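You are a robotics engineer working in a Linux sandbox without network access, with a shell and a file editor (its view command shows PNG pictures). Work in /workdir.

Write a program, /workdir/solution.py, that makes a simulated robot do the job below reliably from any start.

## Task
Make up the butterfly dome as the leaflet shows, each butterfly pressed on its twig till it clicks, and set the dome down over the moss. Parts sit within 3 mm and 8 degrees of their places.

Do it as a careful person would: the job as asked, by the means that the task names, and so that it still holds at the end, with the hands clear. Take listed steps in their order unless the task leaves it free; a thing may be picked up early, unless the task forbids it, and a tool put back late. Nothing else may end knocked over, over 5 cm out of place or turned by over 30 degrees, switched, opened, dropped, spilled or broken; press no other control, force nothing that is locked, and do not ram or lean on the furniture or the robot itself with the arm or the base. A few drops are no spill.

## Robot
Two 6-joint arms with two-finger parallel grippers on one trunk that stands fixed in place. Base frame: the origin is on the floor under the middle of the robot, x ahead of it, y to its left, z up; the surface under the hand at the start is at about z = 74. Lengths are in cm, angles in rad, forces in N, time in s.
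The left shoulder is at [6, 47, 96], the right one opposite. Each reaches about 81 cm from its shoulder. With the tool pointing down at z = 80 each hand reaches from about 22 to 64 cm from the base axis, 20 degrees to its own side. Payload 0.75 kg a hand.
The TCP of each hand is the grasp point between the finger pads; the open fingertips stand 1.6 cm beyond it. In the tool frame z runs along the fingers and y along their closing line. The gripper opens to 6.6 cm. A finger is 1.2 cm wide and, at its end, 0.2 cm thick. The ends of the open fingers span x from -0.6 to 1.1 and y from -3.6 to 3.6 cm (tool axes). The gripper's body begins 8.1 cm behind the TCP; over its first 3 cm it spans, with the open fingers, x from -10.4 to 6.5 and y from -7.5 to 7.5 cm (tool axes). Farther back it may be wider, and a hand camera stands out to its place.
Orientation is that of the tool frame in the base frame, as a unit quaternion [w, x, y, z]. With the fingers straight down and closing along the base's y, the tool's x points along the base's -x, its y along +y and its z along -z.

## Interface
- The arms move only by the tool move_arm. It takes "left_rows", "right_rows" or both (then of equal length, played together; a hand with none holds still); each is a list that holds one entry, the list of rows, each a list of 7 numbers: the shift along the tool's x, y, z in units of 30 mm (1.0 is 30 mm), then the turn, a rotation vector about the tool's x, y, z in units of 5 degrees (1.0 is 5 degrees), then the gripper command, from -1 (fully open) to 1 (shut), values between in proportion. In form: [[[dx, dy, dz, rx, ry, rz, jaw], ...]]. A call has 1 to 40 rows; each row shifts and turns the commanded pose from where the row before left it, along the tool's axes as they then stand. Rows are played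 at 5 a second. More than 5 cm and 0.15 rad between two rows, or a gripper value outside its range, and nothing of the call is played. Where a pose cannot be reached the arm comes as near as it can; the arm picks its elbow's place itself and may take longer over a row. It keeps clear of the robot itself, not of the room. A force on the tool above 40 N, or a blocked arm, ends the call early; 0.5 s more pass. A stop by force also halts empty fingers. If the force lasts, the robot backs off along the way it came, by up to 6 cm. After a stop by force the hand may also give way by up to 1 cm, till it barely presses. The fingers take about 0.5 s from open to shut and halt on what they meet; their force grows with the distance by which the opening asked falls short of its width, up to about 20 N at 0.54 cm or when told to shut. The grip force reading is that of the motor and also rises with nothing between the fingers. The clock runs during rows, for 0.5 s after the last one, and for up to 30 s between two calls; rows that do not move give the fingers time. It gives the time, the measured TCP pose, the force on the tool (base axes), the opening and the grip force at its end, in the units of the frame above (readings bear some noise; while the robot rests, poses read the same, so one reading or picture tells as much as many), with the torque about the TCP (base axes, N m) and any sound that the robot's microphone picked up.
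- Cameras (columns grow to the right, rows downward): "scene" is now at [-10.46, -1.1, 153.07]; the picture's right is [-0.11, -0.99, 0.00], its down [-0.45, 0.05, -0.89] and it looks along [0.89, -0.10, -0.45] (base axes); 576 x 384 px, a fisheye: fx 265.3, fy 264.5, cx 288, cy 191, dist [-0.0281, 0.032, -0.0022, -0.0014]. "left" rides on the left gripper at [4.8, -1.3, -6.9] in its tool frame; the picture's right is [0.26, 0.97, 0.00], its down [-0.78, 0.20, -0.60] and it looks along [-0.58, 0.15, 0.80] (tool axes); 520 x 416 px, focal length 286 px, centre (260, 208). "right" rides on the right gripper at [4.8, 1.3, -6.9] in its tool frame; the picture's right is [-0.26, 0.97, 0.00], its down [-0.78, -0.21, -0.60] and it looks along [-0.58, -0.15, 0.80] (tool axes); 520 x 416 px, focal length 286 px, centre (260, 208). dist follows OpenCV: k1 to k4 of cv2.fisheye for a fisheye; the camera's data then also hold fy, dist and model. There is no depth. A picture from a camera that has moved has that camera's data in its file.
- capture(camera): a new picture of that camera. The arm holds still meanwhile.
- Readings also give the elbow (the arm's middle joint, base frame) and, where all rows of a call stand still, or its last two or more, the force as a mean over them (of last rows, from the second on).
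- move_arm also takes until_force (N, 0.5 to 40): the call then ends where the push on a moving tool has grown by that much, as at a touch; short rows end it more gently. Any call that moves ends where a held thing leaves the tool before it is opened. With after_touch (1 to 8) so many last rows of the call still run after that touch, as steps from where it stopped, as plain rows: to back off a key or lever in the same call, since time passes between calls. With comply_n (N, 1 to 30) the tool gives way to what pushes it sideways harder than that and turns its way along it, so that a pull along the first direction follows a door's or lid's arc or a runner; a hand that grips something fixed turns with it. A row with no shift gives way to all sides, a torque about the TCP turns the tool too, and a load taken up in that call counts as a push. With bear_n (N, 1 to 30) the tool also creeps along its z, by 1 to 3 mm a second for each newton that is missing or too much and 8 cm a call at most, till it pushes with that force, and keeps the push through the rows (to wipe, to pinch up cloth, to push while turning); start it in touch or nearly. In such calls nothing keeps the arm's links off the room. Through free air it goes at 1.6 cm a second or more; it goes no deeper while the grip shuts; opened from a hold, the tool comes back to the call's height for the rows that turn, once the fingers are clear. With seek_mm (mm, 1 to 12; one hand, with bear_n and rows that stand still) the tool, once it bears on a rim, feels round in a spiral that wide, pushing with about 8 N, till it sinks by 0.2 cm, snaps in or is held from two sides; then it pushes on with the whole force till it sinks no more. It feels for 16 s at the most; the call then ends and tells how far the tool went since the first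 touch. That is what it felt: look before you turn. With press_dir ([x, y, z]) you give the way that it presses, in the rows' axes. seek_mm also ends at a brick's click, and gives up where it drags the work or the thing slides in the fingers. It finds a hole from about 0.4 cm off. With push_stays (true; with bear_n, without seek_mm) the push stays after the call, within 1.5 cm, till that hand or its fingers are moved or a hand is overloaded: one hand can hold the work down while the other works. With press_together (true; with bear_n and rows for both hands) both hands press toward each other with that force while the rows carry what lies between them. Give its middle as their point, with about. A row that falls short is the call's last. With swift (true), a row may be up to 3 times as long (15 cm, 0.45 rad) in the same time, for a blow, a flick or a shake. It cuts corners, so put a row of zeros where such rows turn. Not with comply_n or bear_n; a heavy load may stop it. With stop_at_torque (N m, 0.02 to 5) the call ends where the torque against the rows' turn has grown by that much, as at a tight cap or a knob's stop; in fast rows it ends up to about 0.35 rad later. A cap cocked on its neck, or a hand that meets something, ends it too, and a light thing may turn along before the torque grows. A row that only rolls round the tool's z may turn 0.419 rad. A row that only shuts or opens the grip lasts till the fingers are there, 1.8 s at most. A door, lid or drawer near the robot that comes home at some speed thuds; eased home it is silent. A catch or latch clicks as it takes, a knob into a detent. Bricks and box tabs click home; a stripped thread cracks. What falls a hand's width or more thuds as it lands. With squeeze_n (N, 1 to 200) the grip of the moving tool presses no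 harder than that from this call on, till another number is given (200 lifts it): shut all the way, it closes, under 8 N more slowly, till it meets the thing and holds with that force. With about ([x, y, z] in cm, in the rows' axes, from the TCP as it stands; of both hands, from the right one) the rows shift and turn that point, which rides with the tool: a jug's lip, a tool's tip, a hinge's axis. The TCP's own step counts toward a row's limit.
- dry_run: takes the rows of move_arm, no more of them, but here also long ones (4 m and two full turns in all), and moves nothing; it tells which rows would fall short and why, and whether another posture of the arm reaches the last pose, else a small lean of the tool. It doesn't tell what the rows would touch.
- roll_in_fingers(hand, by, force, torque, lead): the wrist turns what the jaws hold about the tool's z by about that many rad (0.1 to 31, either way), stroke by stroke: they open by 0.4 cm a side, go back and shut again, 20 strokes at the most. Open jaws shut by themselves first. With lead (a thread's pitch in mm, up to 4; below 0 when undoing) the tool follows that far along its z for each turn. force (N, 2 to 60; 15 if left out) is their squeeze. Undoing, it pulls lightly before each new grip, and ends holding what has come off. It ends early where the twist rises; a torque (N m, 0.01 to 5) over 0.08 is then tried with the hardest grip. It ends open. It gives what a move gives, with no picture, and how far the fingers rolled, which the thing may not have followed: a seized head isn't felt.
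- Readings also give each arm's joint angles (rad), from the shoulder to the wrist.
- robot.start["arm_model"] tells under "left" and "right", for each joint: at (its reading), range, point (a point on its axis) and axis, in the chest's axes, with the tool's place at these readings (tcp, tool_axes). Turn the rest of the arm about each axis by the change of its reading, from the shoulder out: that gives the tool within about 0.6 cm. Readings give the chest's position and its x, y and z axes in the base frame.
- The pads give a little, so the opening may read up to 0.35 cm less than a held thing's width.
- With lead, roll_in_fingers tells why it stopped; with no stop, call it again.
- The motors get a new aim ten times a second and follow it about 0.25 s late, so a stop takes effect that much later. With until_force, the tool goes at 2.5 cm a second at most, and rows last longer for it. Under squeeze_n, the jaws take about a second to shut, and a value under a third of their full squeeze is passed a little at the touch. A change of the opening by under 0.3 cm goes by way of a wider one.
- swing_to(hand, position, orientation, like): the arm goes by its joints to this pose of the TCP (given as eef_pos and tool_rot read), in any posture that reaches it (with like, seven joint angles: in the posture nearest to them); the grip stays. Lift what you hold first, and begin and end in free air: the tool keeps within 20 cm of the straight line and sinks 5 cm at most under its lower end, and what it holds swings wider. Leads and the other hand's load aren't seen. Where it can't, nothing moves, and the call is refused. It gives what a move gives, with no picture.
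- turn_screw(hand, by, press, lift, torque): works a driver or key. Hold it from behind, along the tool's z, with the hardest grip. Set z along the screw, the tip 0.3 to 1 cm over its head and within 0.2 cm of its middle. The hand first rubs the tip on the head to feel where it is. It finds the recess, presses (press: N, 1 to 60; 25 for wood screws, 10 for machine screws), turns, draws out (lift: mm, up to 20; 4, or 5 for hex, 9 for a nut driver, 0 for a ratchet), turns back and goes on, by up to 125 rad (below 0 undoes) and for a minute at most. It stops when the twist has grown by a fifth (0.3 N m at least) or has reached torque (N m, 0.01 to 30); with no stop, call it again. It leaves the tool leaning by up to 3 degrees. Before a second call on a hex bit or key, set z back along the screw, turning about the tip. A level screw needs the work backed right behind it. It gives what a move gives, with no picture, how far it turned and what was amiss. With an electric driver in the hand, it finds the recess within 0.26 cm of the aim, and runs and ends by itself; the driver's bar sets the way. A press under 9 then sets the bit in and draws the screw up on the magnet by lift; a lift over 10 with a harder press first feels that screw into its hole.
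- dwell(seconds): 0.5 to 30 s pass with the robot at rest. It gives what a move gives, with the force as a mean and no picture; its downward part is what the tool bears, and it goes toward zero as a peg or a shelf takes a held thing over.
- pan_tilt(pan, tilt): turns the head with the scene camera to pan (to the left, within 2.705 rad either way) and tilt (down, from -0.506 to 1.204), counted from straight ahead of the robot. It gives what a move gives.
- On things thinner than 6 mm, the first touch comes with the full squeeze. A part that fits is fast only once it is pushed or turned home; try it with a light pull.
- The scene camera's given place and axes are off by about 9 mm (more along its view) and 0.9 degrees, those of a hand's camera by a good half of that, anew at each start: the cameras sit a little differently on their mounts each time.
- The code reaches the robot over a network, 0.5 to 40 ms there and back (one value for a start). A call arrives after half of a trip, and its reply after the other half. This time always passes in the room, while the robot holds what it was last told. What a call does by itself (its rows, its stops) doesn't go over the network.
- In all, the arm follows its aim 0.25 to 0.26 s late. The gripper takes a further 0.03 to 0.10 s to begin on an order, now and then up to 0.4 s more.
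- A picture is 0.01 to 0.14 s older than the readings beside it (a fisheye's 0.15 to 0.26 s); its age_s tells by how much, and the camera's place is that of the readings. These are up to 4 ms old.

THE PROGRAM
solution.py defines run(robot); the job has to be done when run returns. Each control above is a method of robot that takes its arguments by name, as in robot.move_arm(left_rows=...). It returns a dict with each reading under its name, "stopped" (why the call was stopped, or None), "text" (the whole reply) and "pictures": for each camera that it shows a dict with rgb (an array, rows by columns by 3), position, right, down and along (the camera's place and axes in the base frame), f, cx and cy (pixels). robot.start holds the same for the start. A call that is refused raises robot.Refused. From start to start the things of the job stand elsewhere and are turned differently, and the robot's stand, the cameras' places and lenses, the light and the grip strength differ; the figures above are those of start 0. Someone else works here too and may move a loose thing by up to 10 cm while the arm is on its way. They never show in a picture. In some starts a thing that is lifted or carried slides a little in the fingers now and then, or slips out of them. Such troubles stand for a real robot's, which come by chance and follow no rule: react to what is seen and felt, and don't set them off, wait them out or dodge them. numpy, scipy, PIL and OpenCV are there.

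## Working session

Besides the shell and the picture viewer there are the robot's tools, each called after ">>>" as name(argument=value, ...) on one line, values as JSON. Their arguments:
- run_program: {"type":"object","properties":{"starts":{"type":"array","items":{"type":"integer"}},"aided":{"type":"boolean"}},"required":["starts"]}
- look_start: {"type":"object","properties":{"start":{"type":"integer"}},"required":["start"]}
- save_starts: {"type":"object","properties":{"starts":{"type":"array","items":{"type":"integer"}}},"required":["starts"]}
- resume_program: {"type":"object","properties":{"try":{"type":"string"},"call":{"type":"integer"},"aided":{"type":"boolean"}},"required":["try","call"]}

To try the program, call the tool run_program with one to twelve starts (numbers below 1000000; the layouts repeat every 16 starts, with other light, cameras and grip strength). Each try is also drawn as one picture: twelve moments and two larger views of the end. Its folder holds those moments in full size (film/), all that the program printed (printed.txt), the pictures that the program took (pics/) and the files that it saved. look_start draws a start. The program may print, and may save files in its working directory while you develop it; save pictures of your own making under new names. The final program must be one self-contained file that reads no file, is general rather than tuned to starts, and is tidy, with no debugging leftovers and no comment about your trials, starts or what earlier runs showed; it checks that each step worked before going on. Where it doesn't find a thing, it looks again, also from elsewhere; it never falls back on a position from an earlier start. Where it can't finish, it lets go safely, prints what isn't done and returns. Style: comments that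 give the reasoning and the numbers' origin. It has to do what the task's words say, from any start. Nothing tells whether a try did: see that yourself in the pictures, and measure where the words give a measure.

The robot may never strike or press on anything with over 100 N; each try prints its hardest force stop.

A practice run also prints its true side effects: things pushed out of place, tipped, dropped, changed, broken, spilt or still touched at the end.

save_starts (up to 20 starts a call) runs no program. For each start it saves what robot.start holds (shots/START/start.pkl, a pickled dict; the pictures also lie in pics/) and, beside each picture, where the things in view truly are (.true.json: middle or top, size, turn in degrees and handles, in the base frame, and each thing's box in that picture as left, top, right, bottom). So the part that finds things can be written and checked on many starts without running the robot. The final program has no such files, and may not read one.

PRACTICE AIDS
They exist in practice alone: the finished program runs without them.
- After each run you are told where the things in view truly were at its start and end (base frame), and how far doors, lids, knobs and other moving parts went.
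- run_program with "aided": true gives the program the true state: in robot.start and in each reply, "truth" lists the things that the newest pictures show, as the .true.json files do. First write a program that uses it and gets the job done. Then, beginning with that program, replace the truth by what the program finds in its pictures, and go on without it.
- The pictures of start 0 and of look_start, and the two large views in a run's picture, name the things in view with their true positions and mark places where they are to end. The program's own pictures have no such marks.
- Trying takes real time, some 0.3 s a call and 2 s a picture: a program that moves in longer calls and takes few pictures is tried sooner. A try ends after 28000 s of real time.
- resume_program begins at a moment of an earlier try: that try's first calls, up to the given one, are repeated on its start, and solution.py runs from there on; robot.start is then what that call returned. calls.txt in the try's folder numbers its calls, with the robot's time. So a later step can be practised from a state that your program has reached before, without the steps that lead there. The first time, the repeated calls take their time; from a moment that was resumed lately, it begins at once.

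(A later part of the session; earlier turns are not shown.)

```bash
cd /workdir; cat src/c_vision.py src/d_arm.py
```

```text
# ---------------------------------------------------------------- pictures

# Pictures are balanced so that the board has this colour; the hues below hold after that.
BOARD_RGB = np.array([0.62, 0.68, 0.74])
# Per colour: the middle and half width of its hue (degrees), its saturation and its brightness.
COLOURS = {
    "red": (1, 11, (0.42, 2), (0.08, 9)),
    "orange": (22, 8, (0.52, 2), (0.26, 9)),
    "yellow": (51, 9, (0.48, 2), (0.2, 9)),
    "blue": (220, 16, (0.40, 2), (0.1, 9)),
    "pink": (331, 19, (0.20, 2), (0.2, 9)),
    "purple": (268, 26, (0.27, 2), (0.08, 9)),
    "moss": (88, 22, (0.33, 2), (0.05, 9)),
    "brass": (39, 12, (0.47, 2), (0.08, 9)),
    "band": (42, 22, (0.20, 2), (0.05, 0.52)),
    "bark": (27, 17, (0.30, 2), (0.04, 0.46)),
    "cream": (35, 180, (-1, 0.24), (0.24, 9)),
    "black": (0, 999, (-1, 0.36), (-1, 0.30)),
}


class View:
    """A picture with its camera's pose (x right, y down, z along)."""

    def __init__(self, picture, pose, blockers=()):
        self.rgb = np.asarray(picture["rgb"], np.float32)
        self.pose = pose
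        self.blockers = list(blockers)  # (pose, solids) of the fingers that were in front of it
        self.focal = np.array([picture["f"], picture.get("fy", picture["f"])])
        self.centre = np.array([picture["cx"], picture["cy"]]) - 0.5
        self.dist = picture.get("dist")
        self.size = np.array(self.rgb.shape[1::-1])
        self.balance(255 * BOARD_RGB)

    def balance(self, board_rgb):
        self.image = cv2.GaussianBlur(self.rgb * (BOARD_RGB / board_rgb).astype(np.float32), (0, 0), 0.7)
        self.masks = {}

    def mask(self, colour):
        """How well each pixel has this colour, from 0 to 1."""
        if colour == "hole":
            return 1 - self.mask("moss")
        if colour not in self.masks:
            middle, half, saturations, values = COLOURS[colour]
            hue, saturation, value = cv2.split(cv2.cvtColor(self.image, cv2.COLOR_RGB2HSV))
            saturation *= value / (value + 0.01)  # in the dark, grain alone looks like colour
            margins = [(half - np.abs(wrap(hue - middle, 360))) / 4,
                       (saturation - saturations[0]) / 0.1, (saturations[1] - saturation) / 0.1,
                       (value - values[0]) / 0.04, (values[1] - value) / 0.1]
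            if colour == "cream":  # pale like the board, but not bluish
                margins.append((self.image[..., 0] / (self.image[..., 2] + 1e-3) - 0.93) / 0.06)
            self.masks[colour] = np.clip(np.minimum.reduce(margins) + 0.5, 0, 1).astype(np.float32)
        return self.masks[colour]

    def project(self, points):
        local = apply(inverse(self.pose), points)
        flat = local[..., :2] / np.maximum(local[..., 2:], 0.5)
        if self.dist is not None:
            radius = np.maximum(length(flat), 1e-9)[..., None]
            flat = flat / radius * self._fisheye(np.arctan(radius))
        return flat * self.focal + self.centre

    def _fisheye(self, angle):
        return angle * np.polyval([*self.dist[::-1], 1], angle ** 2)

    def ray(self, pixels):
        flat = (np.asarray(pixels, float) - self.centre) / self.focal
        if self.dist is not None:
            radius, angles = np.maximum(length(flat), 1e-9)[..., None], np.linspace(0, 1.45, 300)
            flat = flat / radius * np.tan(np.interp(radius, self._fisheye(angles), angles))
        return unit(np.concatenate([flat, np.ones_like(flat[..., :1])], -1)) @ self.pose[:3, :3].T

    def at_height(self, pixels, z):
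        ray = self.ray(pixels)
        return self.pose[:3, 3] + ray * (z - self.pose[2, 3]) / np.minimum(ray[..., 2:], -1e-3)

    def frames(self, pixels, margin=3):
        return np.all((pixels >= margin) & (pixels <= self.size - 1 - margin), axis=-1)

    def sees(self, points, blockers=()):
        """Which of the points are in the picture, and behind neither the fingers nor the blockers."""
        seen = self.frames(self.project(points))
        for pose, solids in self.blockers + list(blockers):
            back = inverse(pose)
            eye, local = apply(back, self.pose[:3, 3]), apply(back, points)
            for solid in solids:
                seen &= ~solid.hides(eye, local)
        return seen

    def patches(self, colour):
        """Where a colour is: without thin fringes, and with gaps like a butterfly's body bridged."""
        mask = cv2.morphologyEx((self.mask(colour) > 0.5).astype(np.uint8), cv2.MORPH_OPEN, np.ones((3, 3), np.uint8))
        return cv2.morphologyEx(mask, cv2.MORPH_CLOSE, np.ones((7, 7), np.uint8))

    def blobs(self, colour):
        """(middle, area) of each patch of a colour."""
        _, _, stats, middles = cv2.connectedComponentsWithStats(self.patches(colour))
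        return list(zip(middles[1:], stats[1:, cv2.CC_STAT_AREA]))


def sample(image, pixels):
    pixels = np.asarray(pixels, np.float32)
    if pixels.ndim == 2:
        batches = [sample(image, pixels[None, k:k + 30000])[0] for k in range(0, len(pixels), 30000)]  # OpenCV's limit
        return np.concatenate(batches) if batches else np.zeros((0,) + image.shape[2:])
    return cv2.remap(image, pixels[..., 0], pixels[..., 1], cv2.INTER_LINEAR, borderMode=cv2.BORDER_REPLICATE)


def outline(view, solids, pose, blockers=()):
    """The visible outline of a thing: points in its own frame, outward normals in the picture, colours."""
    rims = []
    for solid in solids:
        pixels = view.project(apply(pose, solid.corners))
        ring = cv2.convexHull(pixels.astype(np.float32), returnPoints=False)[:, 0]
        ring = np.append(ring, ring[0])
        sides = np.diff(pixels[ring], axis=0)
        normals = unit(sides[:, ::-1] * [1, -1])
        run = np.append(0, np.cumsum(length(sides)))
        steps = np.arange(1, run[-1], max(2, run[-1] / 250))
        side = np.searchsorted(run, steps) - 1
        share = ((steps - run[side]) / np.diff(run)[side])[:, None]
        points = solid.corners[ring[side]] * (1 - share) + solid.corners[ring[side + 1]] * share
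        rims.append((points, normals[side], normals, np.sum(normals * pixels[ring[:-1]], axis=1)))
    points, normals = (np.concatenate([rim[k] for rim in rims]) for k in (0, 1))
    owner = np.repeat(np.arange(len(solids)), [len(rim[0]) for rim in rims])
    colours = np.array([solid.colour for solid in solids])[owner]
    pixels, keep = view.project(apply(pose, points)), view.sees(apply(pose, points), blockers)
    eye = apply(inverse(pose), view.pose[:3, 3])
    for index, (solid, (_, _, sides, offsets)) in enumerate(zip(solids, rims)):
        # Over another solid of the thing there is an edge only in front of it and in another colour.
        over = (owner != index) & (np.max(pixels @ sides.T - offsets, axis=1) < 1)
        keep[over] &= (colours[over] != solid.colour) & ~solid.hides(eye, points[over])
    return points[keep], normals[keep], colours[keep]


def find_edges(view, pixels, normals, colours, reach):
    """Along each normal, where its colour ends: the offset in pixels and how clear the edge is (0 to 1)."""
    offsets = np.arange(-reach - 4, reach + 4.1, 0.5)
    lines = pixels[:, None] + offsets[:, None] * normals[:, None]
    inside = np.zeros(lines.shape[:2])
    for colour in set(colours):
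        inside[colours == colour] = sample(view.mask(colour), lines[colours == colour])
    # The colour tells which edge it is (1 to 3 pixels to either side); the gradient, where exactly.
    mean = cv2.blur(inside, (5, 1))
    drop = np.clip(mean[:, 3:-11] - mean[:, 11:-3], 0, 1)
    profile = sample(view.image, lines)
    slope = length(profile[:, 8:-6] - profile[:, 6:-8])
    offsets = offsets[7:-7]
    merit = drop * np.sqrt(slope) / (1 + (offsets / (reach + 1)) ** 2)
    peak = (slope[:, 1:-1] >= slope[:, :-2]) & (slope[:, 1:-1] >= slope[:, 2:])
    best = np.argmax(merit[:, 1:-1] * peak, axis=1) + 1
    row = np.arange(len(best))
    before, top, after = slope[row, best - 1], slope[row, best], slope[row, best + 1]
    fraction = np.clip((after - before) / np.maximum(2 * (2 * top - before - after), 1e-9), -0.5, 0.5)
    clear = np.clip(drop[row, best] / 0.35 - 0.6, 0, 1) * peak[row, best - 1]
    return offsets[best] + 0.5 * fraction, clear


class Fit:
    """The pose at which a thing's outline lies on the edges in some views.

    `spread` is how far the guess may be off: turns about, then shifts along, the axes of `frame`
    (by default the base's axes at the thing's origin). `reaches` are the search widths in pixels,
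    one for each round. `shares` tells for each view how much of the outline found its edge.
    """

    def __init__(self, views, solids, guess, spread, blockers=(), frame=None, reaches=(12, 8, 5, 3, 2, 2)):
        frame = make_pose(guess[:3, 3]) if frame is None else frame
        prior = np.diag(1 / np.square(spread))
        state, self.pose = np.zeros(6), guess
        for reach in reaches:
            pivot = apply(frame, state[3:])
            found = [self._edges(view, solids, blockers, reach, pivot, frame[:3, :3]) for view in views]
            slopes, gaps, clear = (np.concatenate(column) for column in zip(*found))
            step, noise = np.zeros(6), 0.5 + 0.4 * reach  # neighbouring edges err alike, so trust them little
            for width in (2 * reach, reach, 0.5 * reach, 0.3 * reach):
                weight = clear / (1 + ((gaps - slopes @ step) / (width + 0.4)) ** 2) ** 2 / noise ** 2
                self.information = slopes.T @ (slopes * weight[:, None])
                step = np.linalg.solve(self.information + prior, slopes.T @ (weight * gaps) - prior @ state)
            state += step
            self.pose = frame @ make_pose(state[3:], rot(state[:3])) @ inverse(frame) @ guess
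        self.hits = np.array([np.sum((c > 0.3) & (np.abs(g - s @ step) < 1.3)) for s, g, c in found])
        self.counts = np.array([len(gaps) for _, gaps, _ in found])
        self.shares = self.hits / np.maximum(self.counts, 12)
        self.share = self.hits.sum() / max(self.counts.sum(), 12)

    def _edges(self, view, solids, blockers, reach, pivot, axes):
        """Per outline point: how it moves along its normal with the pose, its gap to the edge, its weight."""
        points, normals, colours = outline(view, solids, self.pose, blockers)
        if not len(points):
            return np.zeros((0, 6)), np.zeros(0), np.zeros(0)
        points = apply(self.pose, points)
        pixels = view.project(points)
        slope = np.stack([np.sum((view.project(points + 1e-3 * axis) - pixels) * normals, axis=1) / 1e-3
                          for axis in np.eye(3)], axis=1)
        slopes = np.hstack([np.cross(points - pivot, slope) @ axes, slope @ axes])
        return (slopes, *find_edges(view, pixels, normals, colours, reach))



# ---------------------------------------------------------------- the arms

# From the robot's arm model: the upper arm runs 30 up and 6 ahead, the TCP is 20 beyond the wrist.
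UPPER_ARM, CRANK, FOREARM, HAND = np.hypot(30, 6), np.arctan2(6, 30), 30.0, 20.0
# Joint ranges, with room for the readings' errors. The wrist works bent, up or down, clear of its singularity.
LOWEST = np.array([-2.0, -1.2, 0.5, -2.6, 0.17, -2.9])
HIGHEST = np.array([2.0, 1.21, 2.8, 2.6, 2.08, 2.9])
# A joint ends behind its command by its sag, plus its friction against the way it went (both as
# measured in free moves; the shoulder's hold with the hand 54 out, and grow with that lever).
SAG = np.array([0, -0.019, -0.007, 0, 0, 0])
FRICTION = np.array([0.0022, 0.012, 0.007, 0.004, 0.0035, 0.004])
# A finger's sections, from its tip on: tool z, from x, to x, and its two faces' y beyond half the opening.
FINGER = np.array([(1.6, -0.13, 0.87, 0, 0.16), (-3.0, -1.62, 1.88, 0.39, 2.03),
                   (-4.4, -2.1, 3.1, 0.5, 2.6), (-7.5, -2.6, 3.1, 0.7, 3.2)])
PAD = np.array([0.35, 0, 0.7])  # the middle of the pads, in the tool's frame
OPEN = 6.6


def finger_solids(opening, grown=0.0):
    return [Solid("black", [(x, side * (opening / 2 + y), z + grown) for z, x0, x1, y0, y1 in FINGER[k:k + 2]
                            for x in (x0 - grown, x1 + grown) for y in (y0 - grown, y1 + grown)])
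            for k in range(3) for side in (1, -1)]


def hand_balls(opening, camera):
    """Balls (x, y, z, radius) that hold the hand; those of its body have 0.5 to spare."""
    balls = [(*(camera + [0.65, 0, -0.95]), 2.1), (-9, 0, -11.5, 3.6), (-5, 0, -12, 3.4)]
    balls += [(0, y, -10.2, 3.1) for y in (-5.4, -2.7, 0, 2.7, 5.4)] + [(0, 0, z, 4.2) for z in (-13, -17, -21)]
    for z in (1.38, 0.8, 0.1, -0.7, -1.7, -2.9, -4.4, -5.9, -7.4):
        x0, x1, y0, y1 = (np.interp(-z, -FINGER[:, 0], column) for column in FINGER.T[1:])
        radius = max((y1 - y0) / 2, 0.22)
        balls += [(x, side * (opening + y0 + y1) / 2, z, radius)
                  for x in (x0 + 0.8 * radius, x1 - 0.8 * radius) for side in (1, -1)]
    return np.array(balls)


def camera_pose(picture):
    axes = np.array([picture["right"], picture["down"], picture["along"]]).T
    return make_pose(picture["position"], Rotation.from_matrix(axes).as_matrix())


class Arm:
    """One arm. Its `joints` and `pose` are the true ones, as far as its calibration knows them."""

    def __init__(self, call, start, side):
        self.call, self.side, self.sign = call, side, 1 if side == "left" else -1
        self.given_shoulder = np.array([6.0, 47 * self.sign, 96])
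        # Out of the other's way, 35 over the table, with its own half of the board in view.
        self.parked = np.array([-0.4 * self.sign, -0.15, 1.55, 0, 1.8, 0])
        self.read(start)
        self.given_mount = inverse(self.reading) @ camera_pose(start["pictures"][side])
        self.errors = np.zeros(15)
        self.aim, self.jaw, self.on_track = self.reading, OPEN, False
        self.wish, self.sense, self.trim = self.motors, np.zeros(6), np.zeros(6)
        self.board_rgb = 255 * BOARD_RGB
        self.load, self.grip, self.width = None, None, 0  # the thing held, its pose in the tool's frame, its width

    def read(self, reply):
        turn = Rotation.from_quat(np.roll(reply[self.side + "_tool_rot"], -1)).as_matrix()
        self.reading = make_pose(reply[self.side + "_eef_pos"], turn)
        self.bent_up = reply[self.side + "_joint angles"][5] < 0
        self.opening = reply[self.side + "_grip_width"]

    @property
    def motors(self):
        return joints_for(self.reading, self.given_shoulder, self.bent_up)  # finer than the angles as read

    @property
    def shoulder(self):
        return self.given_shoulder + self.errors[12:15]

    @property
    def mount(self):
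        return make_pose(self.given_mount[:3, 3] + self.errors[9:12], self.given_mount[:3, :3] @ rot(self.errors[6:9]))

    @property
    def joints(self):
        return self.motors + self.errors[:6]

    @property
    def pose(self):
        return self.pose_at(self.joints)

    @property
    def holds(self):
        return self.load is not None and self.opening > 0.25

    def pose_at(self, joints):
        return links(joints, self.shoulder)[1]

    def solve(self, poses, bent_up=None):
        return joints_for(poses, self.shoulder, bent_up)

    def balls(self, joints, opening=None):
        """Middles and radii of balls that hold the arm: as it is, load and all, or empty and opened so far."""
        elbow, tool = links(joints, self.shoulder)
        hand = hand_balls(max(self.opening, self.jaw) if opening is None else opening, self.given_mount[:3, 3])
        if opening is None and self.load:
            hand = np.vstack([hand, load_balls(self.load.kind, self.grip)])
        wrist = apply(tool, [0, 0, -HAND])
        forearm = np.stack([elbow + share * (wrist - elbow) for share in np.arange(0, 1, 0.17)], axis=-2)
        return np.concatenate([forearm, apply(tool, hand[:, :3])], axis=-2), np.r_[[4.5] * 6, hand[:, 3]]

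    def play(self, aims, **options):
        """Command these poses, a row each. The robot rounds rows, so they are rounded here and summed alike."""
        for first in range(0, len(aims), 40):
            rows = []
            for aim in aims[first:first + 40]:
                step = inverse(self.aim) @ aim
                shift, turn = step[:3, 3].round(2), rotvec(step[:3, :3]).round(3)
                self.aim = self.aim @ make_pose(shift, rot(turn))
                rows.append(np.r_[shift / 3, turn / (5 * DEG), 1 - 2 * self.jaw / OPEN].tolist())
            stop = self.call("move_arm", **{self.side + "_rows": [rows]}, **options)["stopped"]
            # A row that falls short ends its call without a word; no push here strays that far.
            if stop or length(self.aim[:3, 3] - self.reading[:3, 3]) > 8:
                self.lose_track()
                raise Failed(f"the {self.side} arm was stopped: {stop or 'it fell short'}")

    def lose_track(self):
        """After a stop the commanded pose is known only roughly."""
        self.aim, self.wish, self.trim, self.on_track = self.reading, self.joints, np.zeros(6), False

    def regain_track(self):
        """Rows are relative, but a swing is absolute: one to where the hand is makes the command known."""
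        turn = np.roll(Rotation.from_matrix(self.aim[:3, :3]).as_quat(), 1)
        self.call("swing_to", hand=self.side, position=self.aim[:3, 3].tolist(), orientation=turn.tolist())
        self.on_track = True

    def follow(self, way, rest=0):
        """Go through these joint angles, each joint commanded ahead by what friction takes from it."""
        aims = []
        for joints in way:
            self.sense = np.clip(self.sense + 4 * (joints - self.wish) / FRICTION, -1, 1)
            self.wish = joints
            lead = SAG + self.sense * FRICTION
            lead[1] *= length(apply(self.pose_at(joints), [0, 0, -10])[:2] - self.shoulder[:2]) / 54
            aims.append(links(joints - self.errors[:6] + lead + self.trim, self.given_shoulder)[1])
        self.play(aims + aims[-1:] * rest)

    def glide(self, goal, step=0.15):
        """Go straight to a pose, `step` a row, and learn from the miss how to aim the next glide."""
        self.wish, start = self.joints, self.pose
        shift, turn = goal[:3, 3] - start[:3, 3], rotvec(goal[:3, :3] @ start[:3, :3].T)
        shares = np.linspace(0, 1, 3 + int(max(length(shift), 15 * length(turn)) / step))[1:, None]
        way = self.solve(make_pose(start[:3, 3] + shares * shift, rot(shares * turn) @ start[:3, :3]), self.bent_up)
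        if slack(way).min() < min(-0.1, slack(self.wish)):
            raise Failed(f"the {self.side} arm doesn't reach that far")
        self.follow(way)
        self.trim = np.clip(self.trim + 0.35 * (self.wish - self.joints), -0.03, 0.03)

    def take_up(self):
        """If the shoulder last went up, take up its friction, so that it starts down together with the elbow."""
        if self.sense[1] < 0.8:
            self.sense[1], self.wish[1] = 1, self.joints[1]
            self.follow([self.wish], rest=1)

    def nudge(self, shift):
        """Shift the command as it stands. No joint's lead changes, so the hand goes straightest."""
        self.play([shifted(self.aim, share * shift) for share in (1 / 3, 2 / 3, 1)])

    def relax(self):
        """Command the joints to where they are, so that they push no more."""
        self.wish, self.sense = self.joints, np.zeros(6)
        self.follow([self.wish], rest=1)

    def set_jaw(self, opening, **options):
        self.jaw = opening
        self.play([self.aim] * 5, **options)


def links(joints, shoulder):
    """The elbow's place and the tool's pose, for one set of joint angles or a stack of them."""
    waist, lift, elbow, roll, pitch, spin = np.moveaxis(joints, -1, 0)
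    upper, fore = about(2, waist) @ about(1, lift + CRANK), about(2, waist) @ about(1, lift + elbow)
    tool = fore @ about(2, roll) @ about(1, pitch) @ about(2, spin)
    bend = shoulder + UPPER_ARM * upper[..., 2]
    return bend, make_pose(bend + FOREARM * fore[..., 2] + HAND * tool[..., 2], tool)


def joints_for(poses, shoulder, bent_up=None):
    """The joint angles for poses. Out of reach the elbow comes out straight, which is out of its range.

    Unless told which way, the wrist bends down, and up only where the forearm would else roll over 2 rad.
    """
    x, y, z = np.moveaxis(apply(poses, [0, 0, -HAND]) - shoulder, -1, 0)
    bend = np.arccos(np.clip((x * x + y * y + z * z - UPPER_ARM ** 2 - FOREARM ** 2) / (2 * UPPER_ARM * FOREARM), -1, 1))
    slope = np.arctan2(np.hypot(x, y), z) - np.arctan2(FOREARM * np.sin(bend), UPPER_ARM + FOREARM * np.cos(bend))
    waist = np.arctan2(y, x)
    hand = np.swapaxes(about(2, waist) @ about(1, slope + bend), -1, -2) @ poses[..., :3, :3]
    roll, spin = np.arctan2(hand[..., 1, 2], hand[..., 0, 2]), np.arctan2(hand[..., 2, 1], -hand[..., 2, 0])
    up = np.abs(roll) > 2 if bent_up is None else bent_up
    pitch = np.arccos(np.clip(hand[..., 2, 2], -1, 1)) * (1 - 2 * up)
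    return np.stack([waist, slope - CRANK, bend + CRANK, wrap(roll + np.pi * up), pitch, wrap(spin + np.pi * up)], -1)


def slack(joints):
    """How far the joints are from the nearest end of a range (negative: beyond it)."""
    joints = np.where(np.arange(6) == 4, np.abs(joints), joints)
    return np.min(np.minimum(joints - LOWEST, HIGHEST - joints), axis=-1)


def tool_turn(heading, tilt):
    """Fingers down, then tilted ahead toward the heading; they close level, with the camera beneath them."""
    return about(2, heading) @ about(1, np.pi - np.asarray(tilt))


def load_balls(kind, grip):
    """Balls that hold a carried thing, in the tool's frame."""
    balls = []
    for shape in kind.blocks:
        radius = length(shape[3:5]) + shape[6]
        size = min(radius, 1.0)
        turns = np.linspace(0, 2 * np.pi, 1 + int(4 * (radius - size)), endpoint=False)
        for z in shape[2] + np.linspace(-1, 1, 1 + int(shape[5])) * max(shape[5] - 0.7 * size, 0):
            balls += [(*apply(grip, [(radius - size) * np.cos(a), (radius - size) * np.sin(a), z]), size) for a in turns]
    return np.array(balls)
```

```bash
cd /workdir; cat src/e_space.py src/f_look.py src/g_find.py
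```

```text
# ---------------------------------------------------------------- getting about

class Space:
    """What is known to be where, and how the arms get about in it."""

    def __init__(self, robot):
        self.robot = robot
        self.arms = [Arm(self.call, robot.start, side) for side in ("left", "right")]
        self.base = None
        self.things = []
        self.heard = ""

    def call(self, control, **arguments):
        """Use a control. An arm at rest creeps, so both are read from every reply."""
        try:
            reply = getattr(self.robot, control)(**arguments)
        except self.robot.Refused as refusal:
            for arm in self.arms:
                arm.lose_track()
            raise Failed(f"the robot refused {control}: {refusal}") from None
        self.heard += " ".join(line for line in reply["text"].splitlines() if line.startswith("heard"))
        if control != "capture":
            for arm in self.arms:
                arm.read(reply)
        return reply

    def other(self, arm):
        return self.arms[arm is self.arms[0]]

    def nearest_arms(self, place):
        return sorted(self.arms, key=lambda arm: length(place - arm.shoulder))

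    def standing(self, without=()):
        return [thing for thing in self.things if thing not in [*without, *(arm.load for arm in self.arms)]]

    def obstacles(self, without=(), caution=True):
        """(pose, blocks) of all that is in the way; with caution, also of where something may be."""
        found = [(thing.pose, thing.kind.blocks) for thing in self.standing(without)]
        if self.base:
            found.append((self.base.pose, BASE.blocks + HOLDERS + [CLEATS]))
        if caution:
            # The robot's own platform, which it won't let a hand near, and the shelves over the table.
            found.append((np.eye(4), [block(1, 0, 86, (16, 90)), block(1, 130, 200, (30, 90), (95, 0))]))
            if not any(thing.kind is DOME for thing in self.things):  # it is 17.6 over the table, somewhere
                found.append((np.eye(4), [block(300, 0, TABLE_Z + 17.6)]))
            if self.base:
                found.append((self.base.pose, SURROUNDINGS))
        return found

    def gaps(self, middles, radii, obstacles, arm=None):
        """For each set of balls, how far it is from the obstacles and from an arm, up to 4."""
        gaps = np.full(len(middles), 4.0)
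        if not len(middles):
            return gaps
        low, high = middles.min(0), middles.max(0)
        for pose, shapes in obstacles:
            back = inverse(pose)
            for shape in shapes:  # only the balls that come near it at all are worked out
                near = block_gap(shape, apply(back, (low + high) / 2)) < length(high - low) / 2 + radii + 4
                if near.any():
                    gap = block_gap(shape, apply(back, middles[:, near])) - radii[near]
                    gaps = np.minimum(gaps, gap.min(axis=1))
        for middle, radius in zip(*arm.balls(arm.joints)) if arm else ():
            gaps = np.minimum(gaps, np.min(length(middles - middle) - radii, axis=1) - radius)
        return gaps

    def point_gaps(self, points, obstacles):
        return self.gaps(points[:, None], np.zeros(1), obstacles)

    def clearance(self, arm, joints, opening=None, without=(), alone=False):
        """For each set of joint angles, how far the arm is from all else; alone, not counting the other arm."""
        middles, radii = arm.balls(joints, opening)
        gaps = self.gaps(middles, radii, self.obstacles(without))
        if self.base:  # the thin fingertips may come right down to the ground
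            gaps = np.minimum(gaps, self.gaps(middles, radii - (radii < 0.4), [(self.base.pose, GROUND)]))
        # The robot keeps its arms some centimetres apart by itself, and would stop short.
        return gaps if alone else np.minimum(gaps, self.gaps(middles, radii + 3, [], self.other(arm)))

    def route(self, arm, goal):
        """A way by the joints to the goal, and its want of room.

        As far as needed, the shoulder lifts the hand at both ends, and the elbow folds to draw it in as well.
        """
        best = None
        heights = arm.pose_at(np.array([arm.wish, goal]))[:, 2, 3]
        for rise, *folds in [(0, 0, 0), *itertools.product((0.06, 0.12, 0.2, 0.3, 0.45, 0.65), *[(0, 0.45, 0.8)] * 2)]:
            lifts = np.maximum(rise - (heights - heights.min()) / 120, 0)[:, None] * [(0, 1, -f, 0, 0, 0) for f in folds]
            stops, way = [arm.wish, arm.wish - lifts[0], goal - lifts[1], goal], [arm.wish]
            for start, end in zip(stops, stops[1:]):
                # At most 0.04 rad a row at the long links (3 cm), and 0.11 rad for all joints together.
                change = np.abs(end - start)
                rows = int(np.ceil(max(length(change[:3] * [1, 1, 0.6]) / 0.04, change.sum() / 0.11)))
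                way += list(np.linspace(start, end, rows + 1)[1:])
            way = np.array(way)
            gaps, places = self.clearance(arm, way), arm.pose_at(way)[:, :3, 3]
            # A moving hand strays by up to 2.5; near the way's ends it can't have more room than they have.
            needed = np.minimum.reduce([np.full(len(way), 2.5)] + [
                gaps[end] - 0.2 + 0.25 * length(places - places[end]) for end in (0, -1)])
            want = np.max(needed - gaps) + 10 * np.any(way[:, 2] > max(HIGHEST[2], *way[[0, -1], 2]))
            if best is None or want < best[1]:
                best = way, want
            if want <= 0:
                break
        return best

    def travel(self, arm, goal):
        way, want = self.route(arm, goal)
        if want > 0 and goal is not arm.parked and not self.other(arm).load and self.park(self.other(arm)):
            way, want = self.route(arm, goal)
        if want > 1.5:
            raise Failed(f"the {arm.side} arm has no free way")
        arm.trim = np.zeros(6)
        arm.follow(way, rest=1)
        if length(arm.pose[:3, 3] - arm.pose_at(goal)[:3, 3]) > 2.5:
            arm.lose_track()
            raise Failed(f"the {arm.side} arm didn't get where it was sent")
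        arm.trim = 0.5 * (goal - arm.joints) * arm.on_track
        if not arm.on_track and self.clearance(arm, arm.joints[None])[0] > 3:
            arm.regain_track()

    def park(self, arm):
        """Get an arm out of the way. Tells whether it had to move."""
        away = length(arm.wish - arm.parked) > 0.2 or not arm.on_track
        if away:
            self.travel(arm, arm.parked)
        return away


# ---------------------------------------------------------------- looking

SIGHT = unit(np.array([0, -0.25, 1]))  # in a hand's picture, the middle of what its fingers leave free
HOLDER_SOLIDS = [block_solid(shape) for shape in HOLDERS]


def spread(turn, shift, spin=None):
    return np.array([turn, turn, turn if spin is None else spin, shift, shift, shift])


def pose_gap(poses, pose):
    return np.concatenate([rotvec(poses[..., :3, :3] @ pose[:3, :3].T), poses[..., :3, 3] - pose[:3, 3]], axis=-1)


def weights_of(fit, floor):
    """A matrix that scales a pose's gap to a fit by the fit's certainty, which is never better than the floor."""
    doubt = inverse(fit.information + 1e-6 * np.eye(6)) + np.diag(floor ** 2)
    return np.linalg.cholesky(inverse(doubt)).T


class Eyes(Space):
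    """Finds the base, calibrates the arms on it, and finds and measures the parts."""

    def snap(self, arm):
        picture = self.call("capture", camera=arm.side)["pictures"][arm.side]
        arm.reading = camera_pose(picture) @ inverse(arm.given_mount)
        view = View(picture, np.eye(4))
        view.arm, view.motors, view.opening = arm, arm.motors, arm.opening
        self.orient(view)
        other = self.other(arm)
        view.blockers.append((other.pose, finger_solids(other.opening, 0.08)))
        return view

    def orient(self, view):
        """Give a hand's view its pose by the present calibration, and balance its colours on the board."""
        arm = view.arm
        tool = arm.pose_at(view.motors + arm.errors[:6])
        view.pose, view.blockers = tool @ arm.mount, [(tool, finger_solids(view.opening, 0.08))]
        spots = apply(self.base.pose, [(x, y, BOARD) for x in range(-14, 13, 2) for y in range(-30, 31, 2)
                                       if np.hypot(x, y) > 11])
        colours = sample(view.rgb, view.project(spots[view.sees(spots)]))
        colours = colours[(colours[:, 2] > 0.85 * colours[:, 0]) & (colours[:, 1] > 70)]  # not wood, not a hand
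        if len(colours) > 15:  # the brighter part of it is out of the shadows
            arm.board_rgb = np.median(colours[colours[:, 1] >= np.quantile(colours[:, 1], 0.3)], axis=0)
        view.balance(arm.board_rgb)

    def look(self, arm, target, distance, slope, heading=None, across=None, without=()):
        """Take a picture of a point from as near as can be to this distance and slope (down from level).

        The line of sight is to be turned by `heading` from the arm's own, or to cross the heading `across` squarely.
        """
        natural = np.arctan2(*(target - arm.shoulder)[1::-1])
        headings, tilts, stretches = (grid.ravel() for grid in np.meshgrid(
            natural + np.radians(np.arange(-90, 91, 10)), np.radians(np.arange(-30, 71, 7)), [1, 1.2, 1.45, 1.8, 2.3]))
        turns = tool_turn(headings, tilts)
        reach = apply(arm.mount, distance * stretches[:, None] * SIGHT)
        joints = arm.solve(make_pose(target - np.einsum("nij,nj->ni", turns, reach), turns))
        stretches, joints = stretches[slack(joints) > 0], joints[slack(joints) > 0]
        eyes = (arm.pose_at(joints) @ arm.mount)[:, :3, 3]
        rays = unit(target - eyes)
        headings = np.arctan2(rays[:, 1], rays[:, 0])
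        cost = np.log(stretches) + 1.5 * np.abs(np.arcsin(-rays[:, 2]) - slope) + 0.03 * length(joints - arm.wish)
        if heading is not None:
            cost += np.abs(wrap(headings - natural - heading))
        if across is not None:
            cost += 2 * np.cos(headings - across) ** 2
        sight = target - rays[:, None] * np.arange(1.5, distance - 4, 0.8)[:, None]
        seen = self.gaps(sight, np.zeros(sight.shape[1]), self.obstacles(without, caution=False), self.other(arm))
        cost += 1.5 * np.clip(0.6 - seen, 0, 1)
        cost[self.clearance(arm, joints, OPEN) < 1.5] = np.inf
        arm.jaw = OPEN
        for best in np.argsort(cost)[:8]:
            if np.isfinite(cost[best]) and self.route(arm, joints[best])[1] <= 0:
                self.travel(arm, joints[best])
                return self.snap(arm)
        raise Unseen(f"the {arm.side} hand has nowhere to look from")

    def blockers(self, place, without=()):
        """(pose, solids) of what may hide a place."""
        found = [(thing.pose, thing.kind.solids) for thing in self.things
                 if thing not in without and length(thing.mark - place) < 20]
        return found + [(self.base.pose, [BASE.solids[0], *HOLDER_SOLIDS])] * (self.base not in without)

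    def fit(self, views, kind, guess, doubt, without=(), **options):
        blockers = self.blockers(guess[:3, 3], [self.base] if kind is BASE else without)
        return Fit(views, kind.solids, guess, doubt, blockers + [(guess, [GLASS])] * (kind is DOME), **options)

    def find_base(self):
        """Roughly, with the head camera: the patch of moss green that is as large as the moss."""
        for pan, tilt in ((0, 0.9), (0.4, 0.8), (-0.4, 0.8), (0, 0.6)):
            self.call("pan_tilt", pan=pan, tilt=tilt)
            picture = self.call("capture", camera="scene")["pictures"]["scene"]
            view = View(picture, camera_pose(picture))
            grey = np.median(view.rgb[view.rgb.sum(axis=2) > 200], axis=0)  # walls and board are nearly grey
            view.balance(grey * BOARD_RGB / BOARD_RGB[1])
            fits = []
            for middle, area in view.blobs("moss"):
                place = view.at_height(middle, TABLE_Z - TABLE)
                expected = cv2.contourArea(cv2.convexHull(view.project(BASE.patch + place).astype(np.float32)))
                if 0.5 < area / expected < 1.5 and length(place[:2]) < 80:
                    fits.append(Fit([view], BASE.solids[:1], make_pose(place), np.array([0.01] * 3 + [2, 2, 0.1])))
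            best = max(fits, key=lambda fit: fit.share, default=None)
            if best and best.share > 0.5:
                self.base = Thing(BASE, make_pose(best.pose[:3, 3]))
                return
        raise Failed("the mossy base is nowhere to be seen")

    def sight_base(self, view):
        """Note in a view where the base and the hand's own fingertips are, in the camera's frame."""
        places = [view.at_height(middle, self.base.pose[2, 3]) for middle, area in view.blobs("moss") if area > 1500]
        turns = [about(2, yaw) @ self.base.pose[:3, :3] for yaw in (0, -0.3, 0.3)]
        guesses = [self.base.pose] + [make_pose(place, turn) for place in places for turn in turns
                                      if length(place - self.base.mark) < 10]
        view.sightings = {}
        fit = max((Fit([view], BASE.solids, guess, spread(0.05, 2, 0.2), reaches=(25, 20, 16, 12, 12, 8, 5, 3, 2, 2))
                   for guess in guesses), key=lambda fit: fit.share)
        if fit.share > 0.65 and fit.counts[0] > 200:
            view.sightings["base"] = inverse(view.pose) @ fit.pose, weights_of(fit, spread(0.002, 0.05))
        tool, view.blockers = view.blockers[0][0], []
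        fit = Fit([view], finger_solids(view.opening)[:2], tool, spread(0.01, 0.5), frame=tool,
                  blockers=[(tool, finger_solids(view.opening, 0.5)[2:])], reaches=(45, 35, 25, 20, 16, 12, 8, 5, 3, 2, 2))
        if fit.share > 0.8:
            view.sightings["fingers"] = inverse(view.pose) @ fit.pose, weights_of(fit, spread(0.02, 0.1))

    def calibrate(self, views):
        """Find the arms' errors and the base's pose that explain all sightings, and pose the views anew."""
        # How far off they may be: joints, camera turn, camera place, shoulder (from the task's figures).
        doubts = np.r_[[0.01] * 3, [0.04] * 3, [0.007] * 3, [0.5] * 3, [0.3] * 3]
        start = np.r_[self.arms[0].errors, self.arms[1].errors, self.base.pose[:3, 3], yaw_of(self.base.pose)]

        def misfits(values):
            self.arms[0].errors, self.arms[1].errors = values[:15], values[15:30]
            self.base.pose = make_pose(values[30:33], about(2, values[33]))
            rows = [values[:30] / np.tile(doubts, 2), (values[30:] - start[30:]) / [2, 2, 0.2, 0.3]]
            for view in views:
                camera = view.arm.pose_at(view.motors + view.arm.errors[:6]) @ view.arm.mount
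                for what, (seen, weights) in view.sightings.items():
                    rows.append(weights @ (pose_gap(camera @ seen, self.base.pose) if what == "base"
                                           else pose_gap(view.arm.mount @ seen, np.eye(4))))
            return np.concatenate(rows)

        misfits(least_squares(misfits, start, loss="soft_l1", f_scale=3, x_scale="jac").x)
        for arm, before in zip(self.arms, (start[:6], start[15:21])):
            arm.wish = arm.wish + arm.errors[:6] - before
        for view in views:
            self.orient(view)

    def survey(self):
        """Calibrate each arm on the base from all sides; the same pictures show the whole board."""
        views = []
        for arm in self.arms:
            self.park(self.other(arm))
            for x, y, distance, slope, heading in ((0, 0, 30, 60, 0), (0, 0, 27, 50, 50), (0, 0, 27, 55, -50),
                                                   (-16, 3, 32, 75, -20), (-14, 19, 34, 75, 20), (-2, 28, 34, 65, 60),
                                                   (8, 22, 34, 65, -10), (10, 6, 32, 60, 10)):
                target = apply(self.base.pose, [x, arm.sign * y, 0])
                views.append(self.look(arm, target, distance, slope * DEG, arm.sign * heading * DEG))
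                self.sight_base(views[-1])
                self.calibrate(views)
            if sum("base" in view.sightings for view in views if view.arm is arm) < 2:
                raise Failed(f"the {arm.side} hand can't make out the base")
        return views

    def register(self, views):
        """The base sits loosely: measure it anew, then take up what is left of each camera's error on it."""
        fit = self.fit(views, BASE, self.base.pose, np.array([1e-4, 1e-4, 0.03, 0.2, 0.2, 1e-3]), reaches=(8, 5, 3, 2))
        if fit.share > 0.5:
            self.base.pose = fit.pose
        for view in views:
            fit = self.fit([view], BASE, self.base.pose, spread(0.003, 0.06), reaches=(4, 3, 2))
            if fit.share > 0.5:
                view.pose = self.base.pose @ inverse(fit.pose) @ view.pose


# ---------------------------------------------------------------- finding the parts

KIT = [DOME, CRYSTAL, TOADSTOOL, TOADSTOOL, LONG_TWIG, LONG_TWIG, SHORT_TWIG, SHORT_TWIG, YELLOW, PINK, BLUE, ORANGE]


def cover(views, kind, poses):
    """For each pose, how well the inside of a part's outline has the part's colours."""
    total = 0
    for solid in kind.solids:
        points = apply(poses, solid.middle + 0.75 * (solid.corners[::1 + len(solid.corners) // 20] - solid.middle))
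        for view in views:
            own, main = (sample(view.mask(colour), view.project(points)) for colour in (solid.colour, kind.colour))
            total += np.maximum(own, 0.7 * main).mean(axis=1)  # a piece may be hidden behind the main one
    return total / len(kind.solids)


def guesses(views, kind, place):
    """For each way a part can rest at about this place, the three most promising headings."""
    # Half hidden, a long part looks shifted along its axis.
    marks = kind.mark + np.outer([0, -0.15, 0.15, -0.3, 0.3], UP) * np.ptp(kind.patch[:, 2])
    for rest in kind.rests:
        turns = about(2, np.arange(0, 360 if lean_of(rest) > 0.1 else max(kind.symmetry, 1), 15) * DEG) @ rest
        poses = np.array([make_pose(place - turns @ mark, turns) for mark in marks])
        covers = cover(views, kind, poses.reshape(-1, 4, 4)).reshape(len(marks), -1)
        best = covers.max(axis=0)
        peaks = np.flatnonzero((best >= np.roll(best, 1)) & (best >= np.roll(best, -1)))
        for peak in peaks[np.argsort(-best[peaks])[:3]]:
            yield poses[np.argmax(covers[:, peak]), peak]


class Finder(Eyes):
    """Keeps track of the kit's parts, wherever they stand or lie."""

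    def missing(self):
        return collections.Counter(KIT) - collections.Counter(thing.kind for thing in self.things)

    def hotspots(self, views, kind):
        """Places that have a kind's colour in most of the views that show them, and their votes.

        They are sought along the line of sight of each patch, where it would be about as large as the part.
        """
        lowest = min((rest @ kind.mark)[2] - (kind.corners @ rest[2]).min() for rest in kind.rests)
        heights = self.base.pose[2, 3] + TABLE + lowest + np.arange(-0.5, 13, 0.25)[:, None]
        size = ConvexHull(kind.patch).area / 4  # the mean area of a convex body's shadow
        places = [np.zeros((0, 3))]
        for view in views:
            for middle, area in view.blobs(kind.colour):
                line = view.at_height(middle, heights)
                share = area * (length(line - view.pose[:3, 3]) / view.focal[0]) ** 2 / size
                places.append(line[(share > 0.15) & (share < 5)])
        places = np.concatenate(places)
        # Not on the leaflet's pictures or in the baskets, and not in a thing that is known.
        known = [(thing.pose, thing.kind.blocks) for thing in self.standing() + [self.base]]
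        places = places[(length(places - self.base.mark) < 55)
                        & (self.point_gaps(places * [1, 1, 0] + TABLE_Z * UP, [(self.base.pose, SURROUNDINGS)]) > -2)
                        & (self.point_gaps(places, known) > 0.25)]
        votes = np.zeros(len(places))
        for view in views:
            votes += view.sees(places) * (1.6 * sample(view.patches(kind.colour), view.project(places)) - 0.6)
        return places[votes > 1.3], votes[votes > 1.3]

    def could_rest(self, kind, pose):
        """Whether a part in this pose neither floats nor is sunk deeper than its peg, to within a fit's error."""
        ground, corners = [(self.base.pose, GROUND + BASE.blocks)], apply(pose, kind.corners)
        return (self.point_gaps(corners[kind.corners[:, 2] >= PEG], ground).min() > -0.5
                and self.point_gaps(corners, ground + self.obstacles(caution=False)).min() < 0.8)

    def recognise(self, views, kinds, place):
        """The part, of one of these kinds, whose outline fits best at this place, if any fits."""
        views = sorted((view for view in views if view.sees(place[None], self.blockers(place))[0]),
                       key=lambda view: length(view.pose[:3, 3] - place))[:6]
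        best, most = None, 0
        for kind in kinds if len(views) > 1 else ():
            for guess in guesses(views, kind, place):
                upright = lean_of(guess) < 0.1
                fit = self.fit(views, kind, guess, spread(0.01 if upright else 0.2, 0.8, 0.3), frame=make_pose(place))
                evidence = np.sum(2 * fit.hits - fit.counts)  # edges found, less edges missed
                if (evidence > most and np.sum((fit.shares > 0.5) & (fit.hits > 15)) > 1
                        and (upright or lean_of(fit.pose) > 0.3) and self.could_rest(kind, fit.pose)):
                    best, most = Thing(kind, fit.pose), evidence
        return best

    def search(self, views):
        """Find in these views whatever is missing."""
        for colour in dict.fromkeys(kind.colour for kind in self.missing()):
            kinds = [kind for kind in dict.fromkeys(KIT) if kind.colour == colour]
            places, votes = self.hotspots(views, kinds[-1])
            for _ in range(14):
                if not len(places) or not any(self.missing()[kind] for kind in kinds):
                    break
                near = length(places - places[np.argmax(votes)]) < 2
                thing = self.recognise(views, kinds, np.median(places[near & (votes > 0.75 * votes.max())], axis=0))
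                if thing:
                    near |= self.point_gaps(places, [(thing.pose, thing.kind.blocks)]) < 0.8
                    if self.missing()[thing.kind] and all(length(thing.mark - known.mark) > 1 for known in self.things):
                        self.things.append(thing)
                places, votes = places[~near], votes[~near]

    def hunt(self, hints):
        """Look for what is missing: from all sides where it was last, and then all over the table."""
        stops = [(arm, hint, heading) for hint in hints for arm in self.nearest_arms(hint) for heading in (0, 45, -45)]
        for arm in self.arms:
            stops += [(arm, apply(self.base.pose, [x, arm.sign * y, BOARD]), 30 * (-1) ** (x + y // 16))
                      for x, y in itertools.product((-23, -12, -1, 12), (2, 18, 34))]
        views = []
        for count, (arm, target, heading) in enumerate(stops, 1):
            if not self.missing():
                return
            self.park(self.other(arm))
            with contextlib.suppress(Unseen):
                views.append(self.look(arm, target, 32, 65 * DEG, heading * DEG))
            if count % 3 == 0:
                self.search(views)
```

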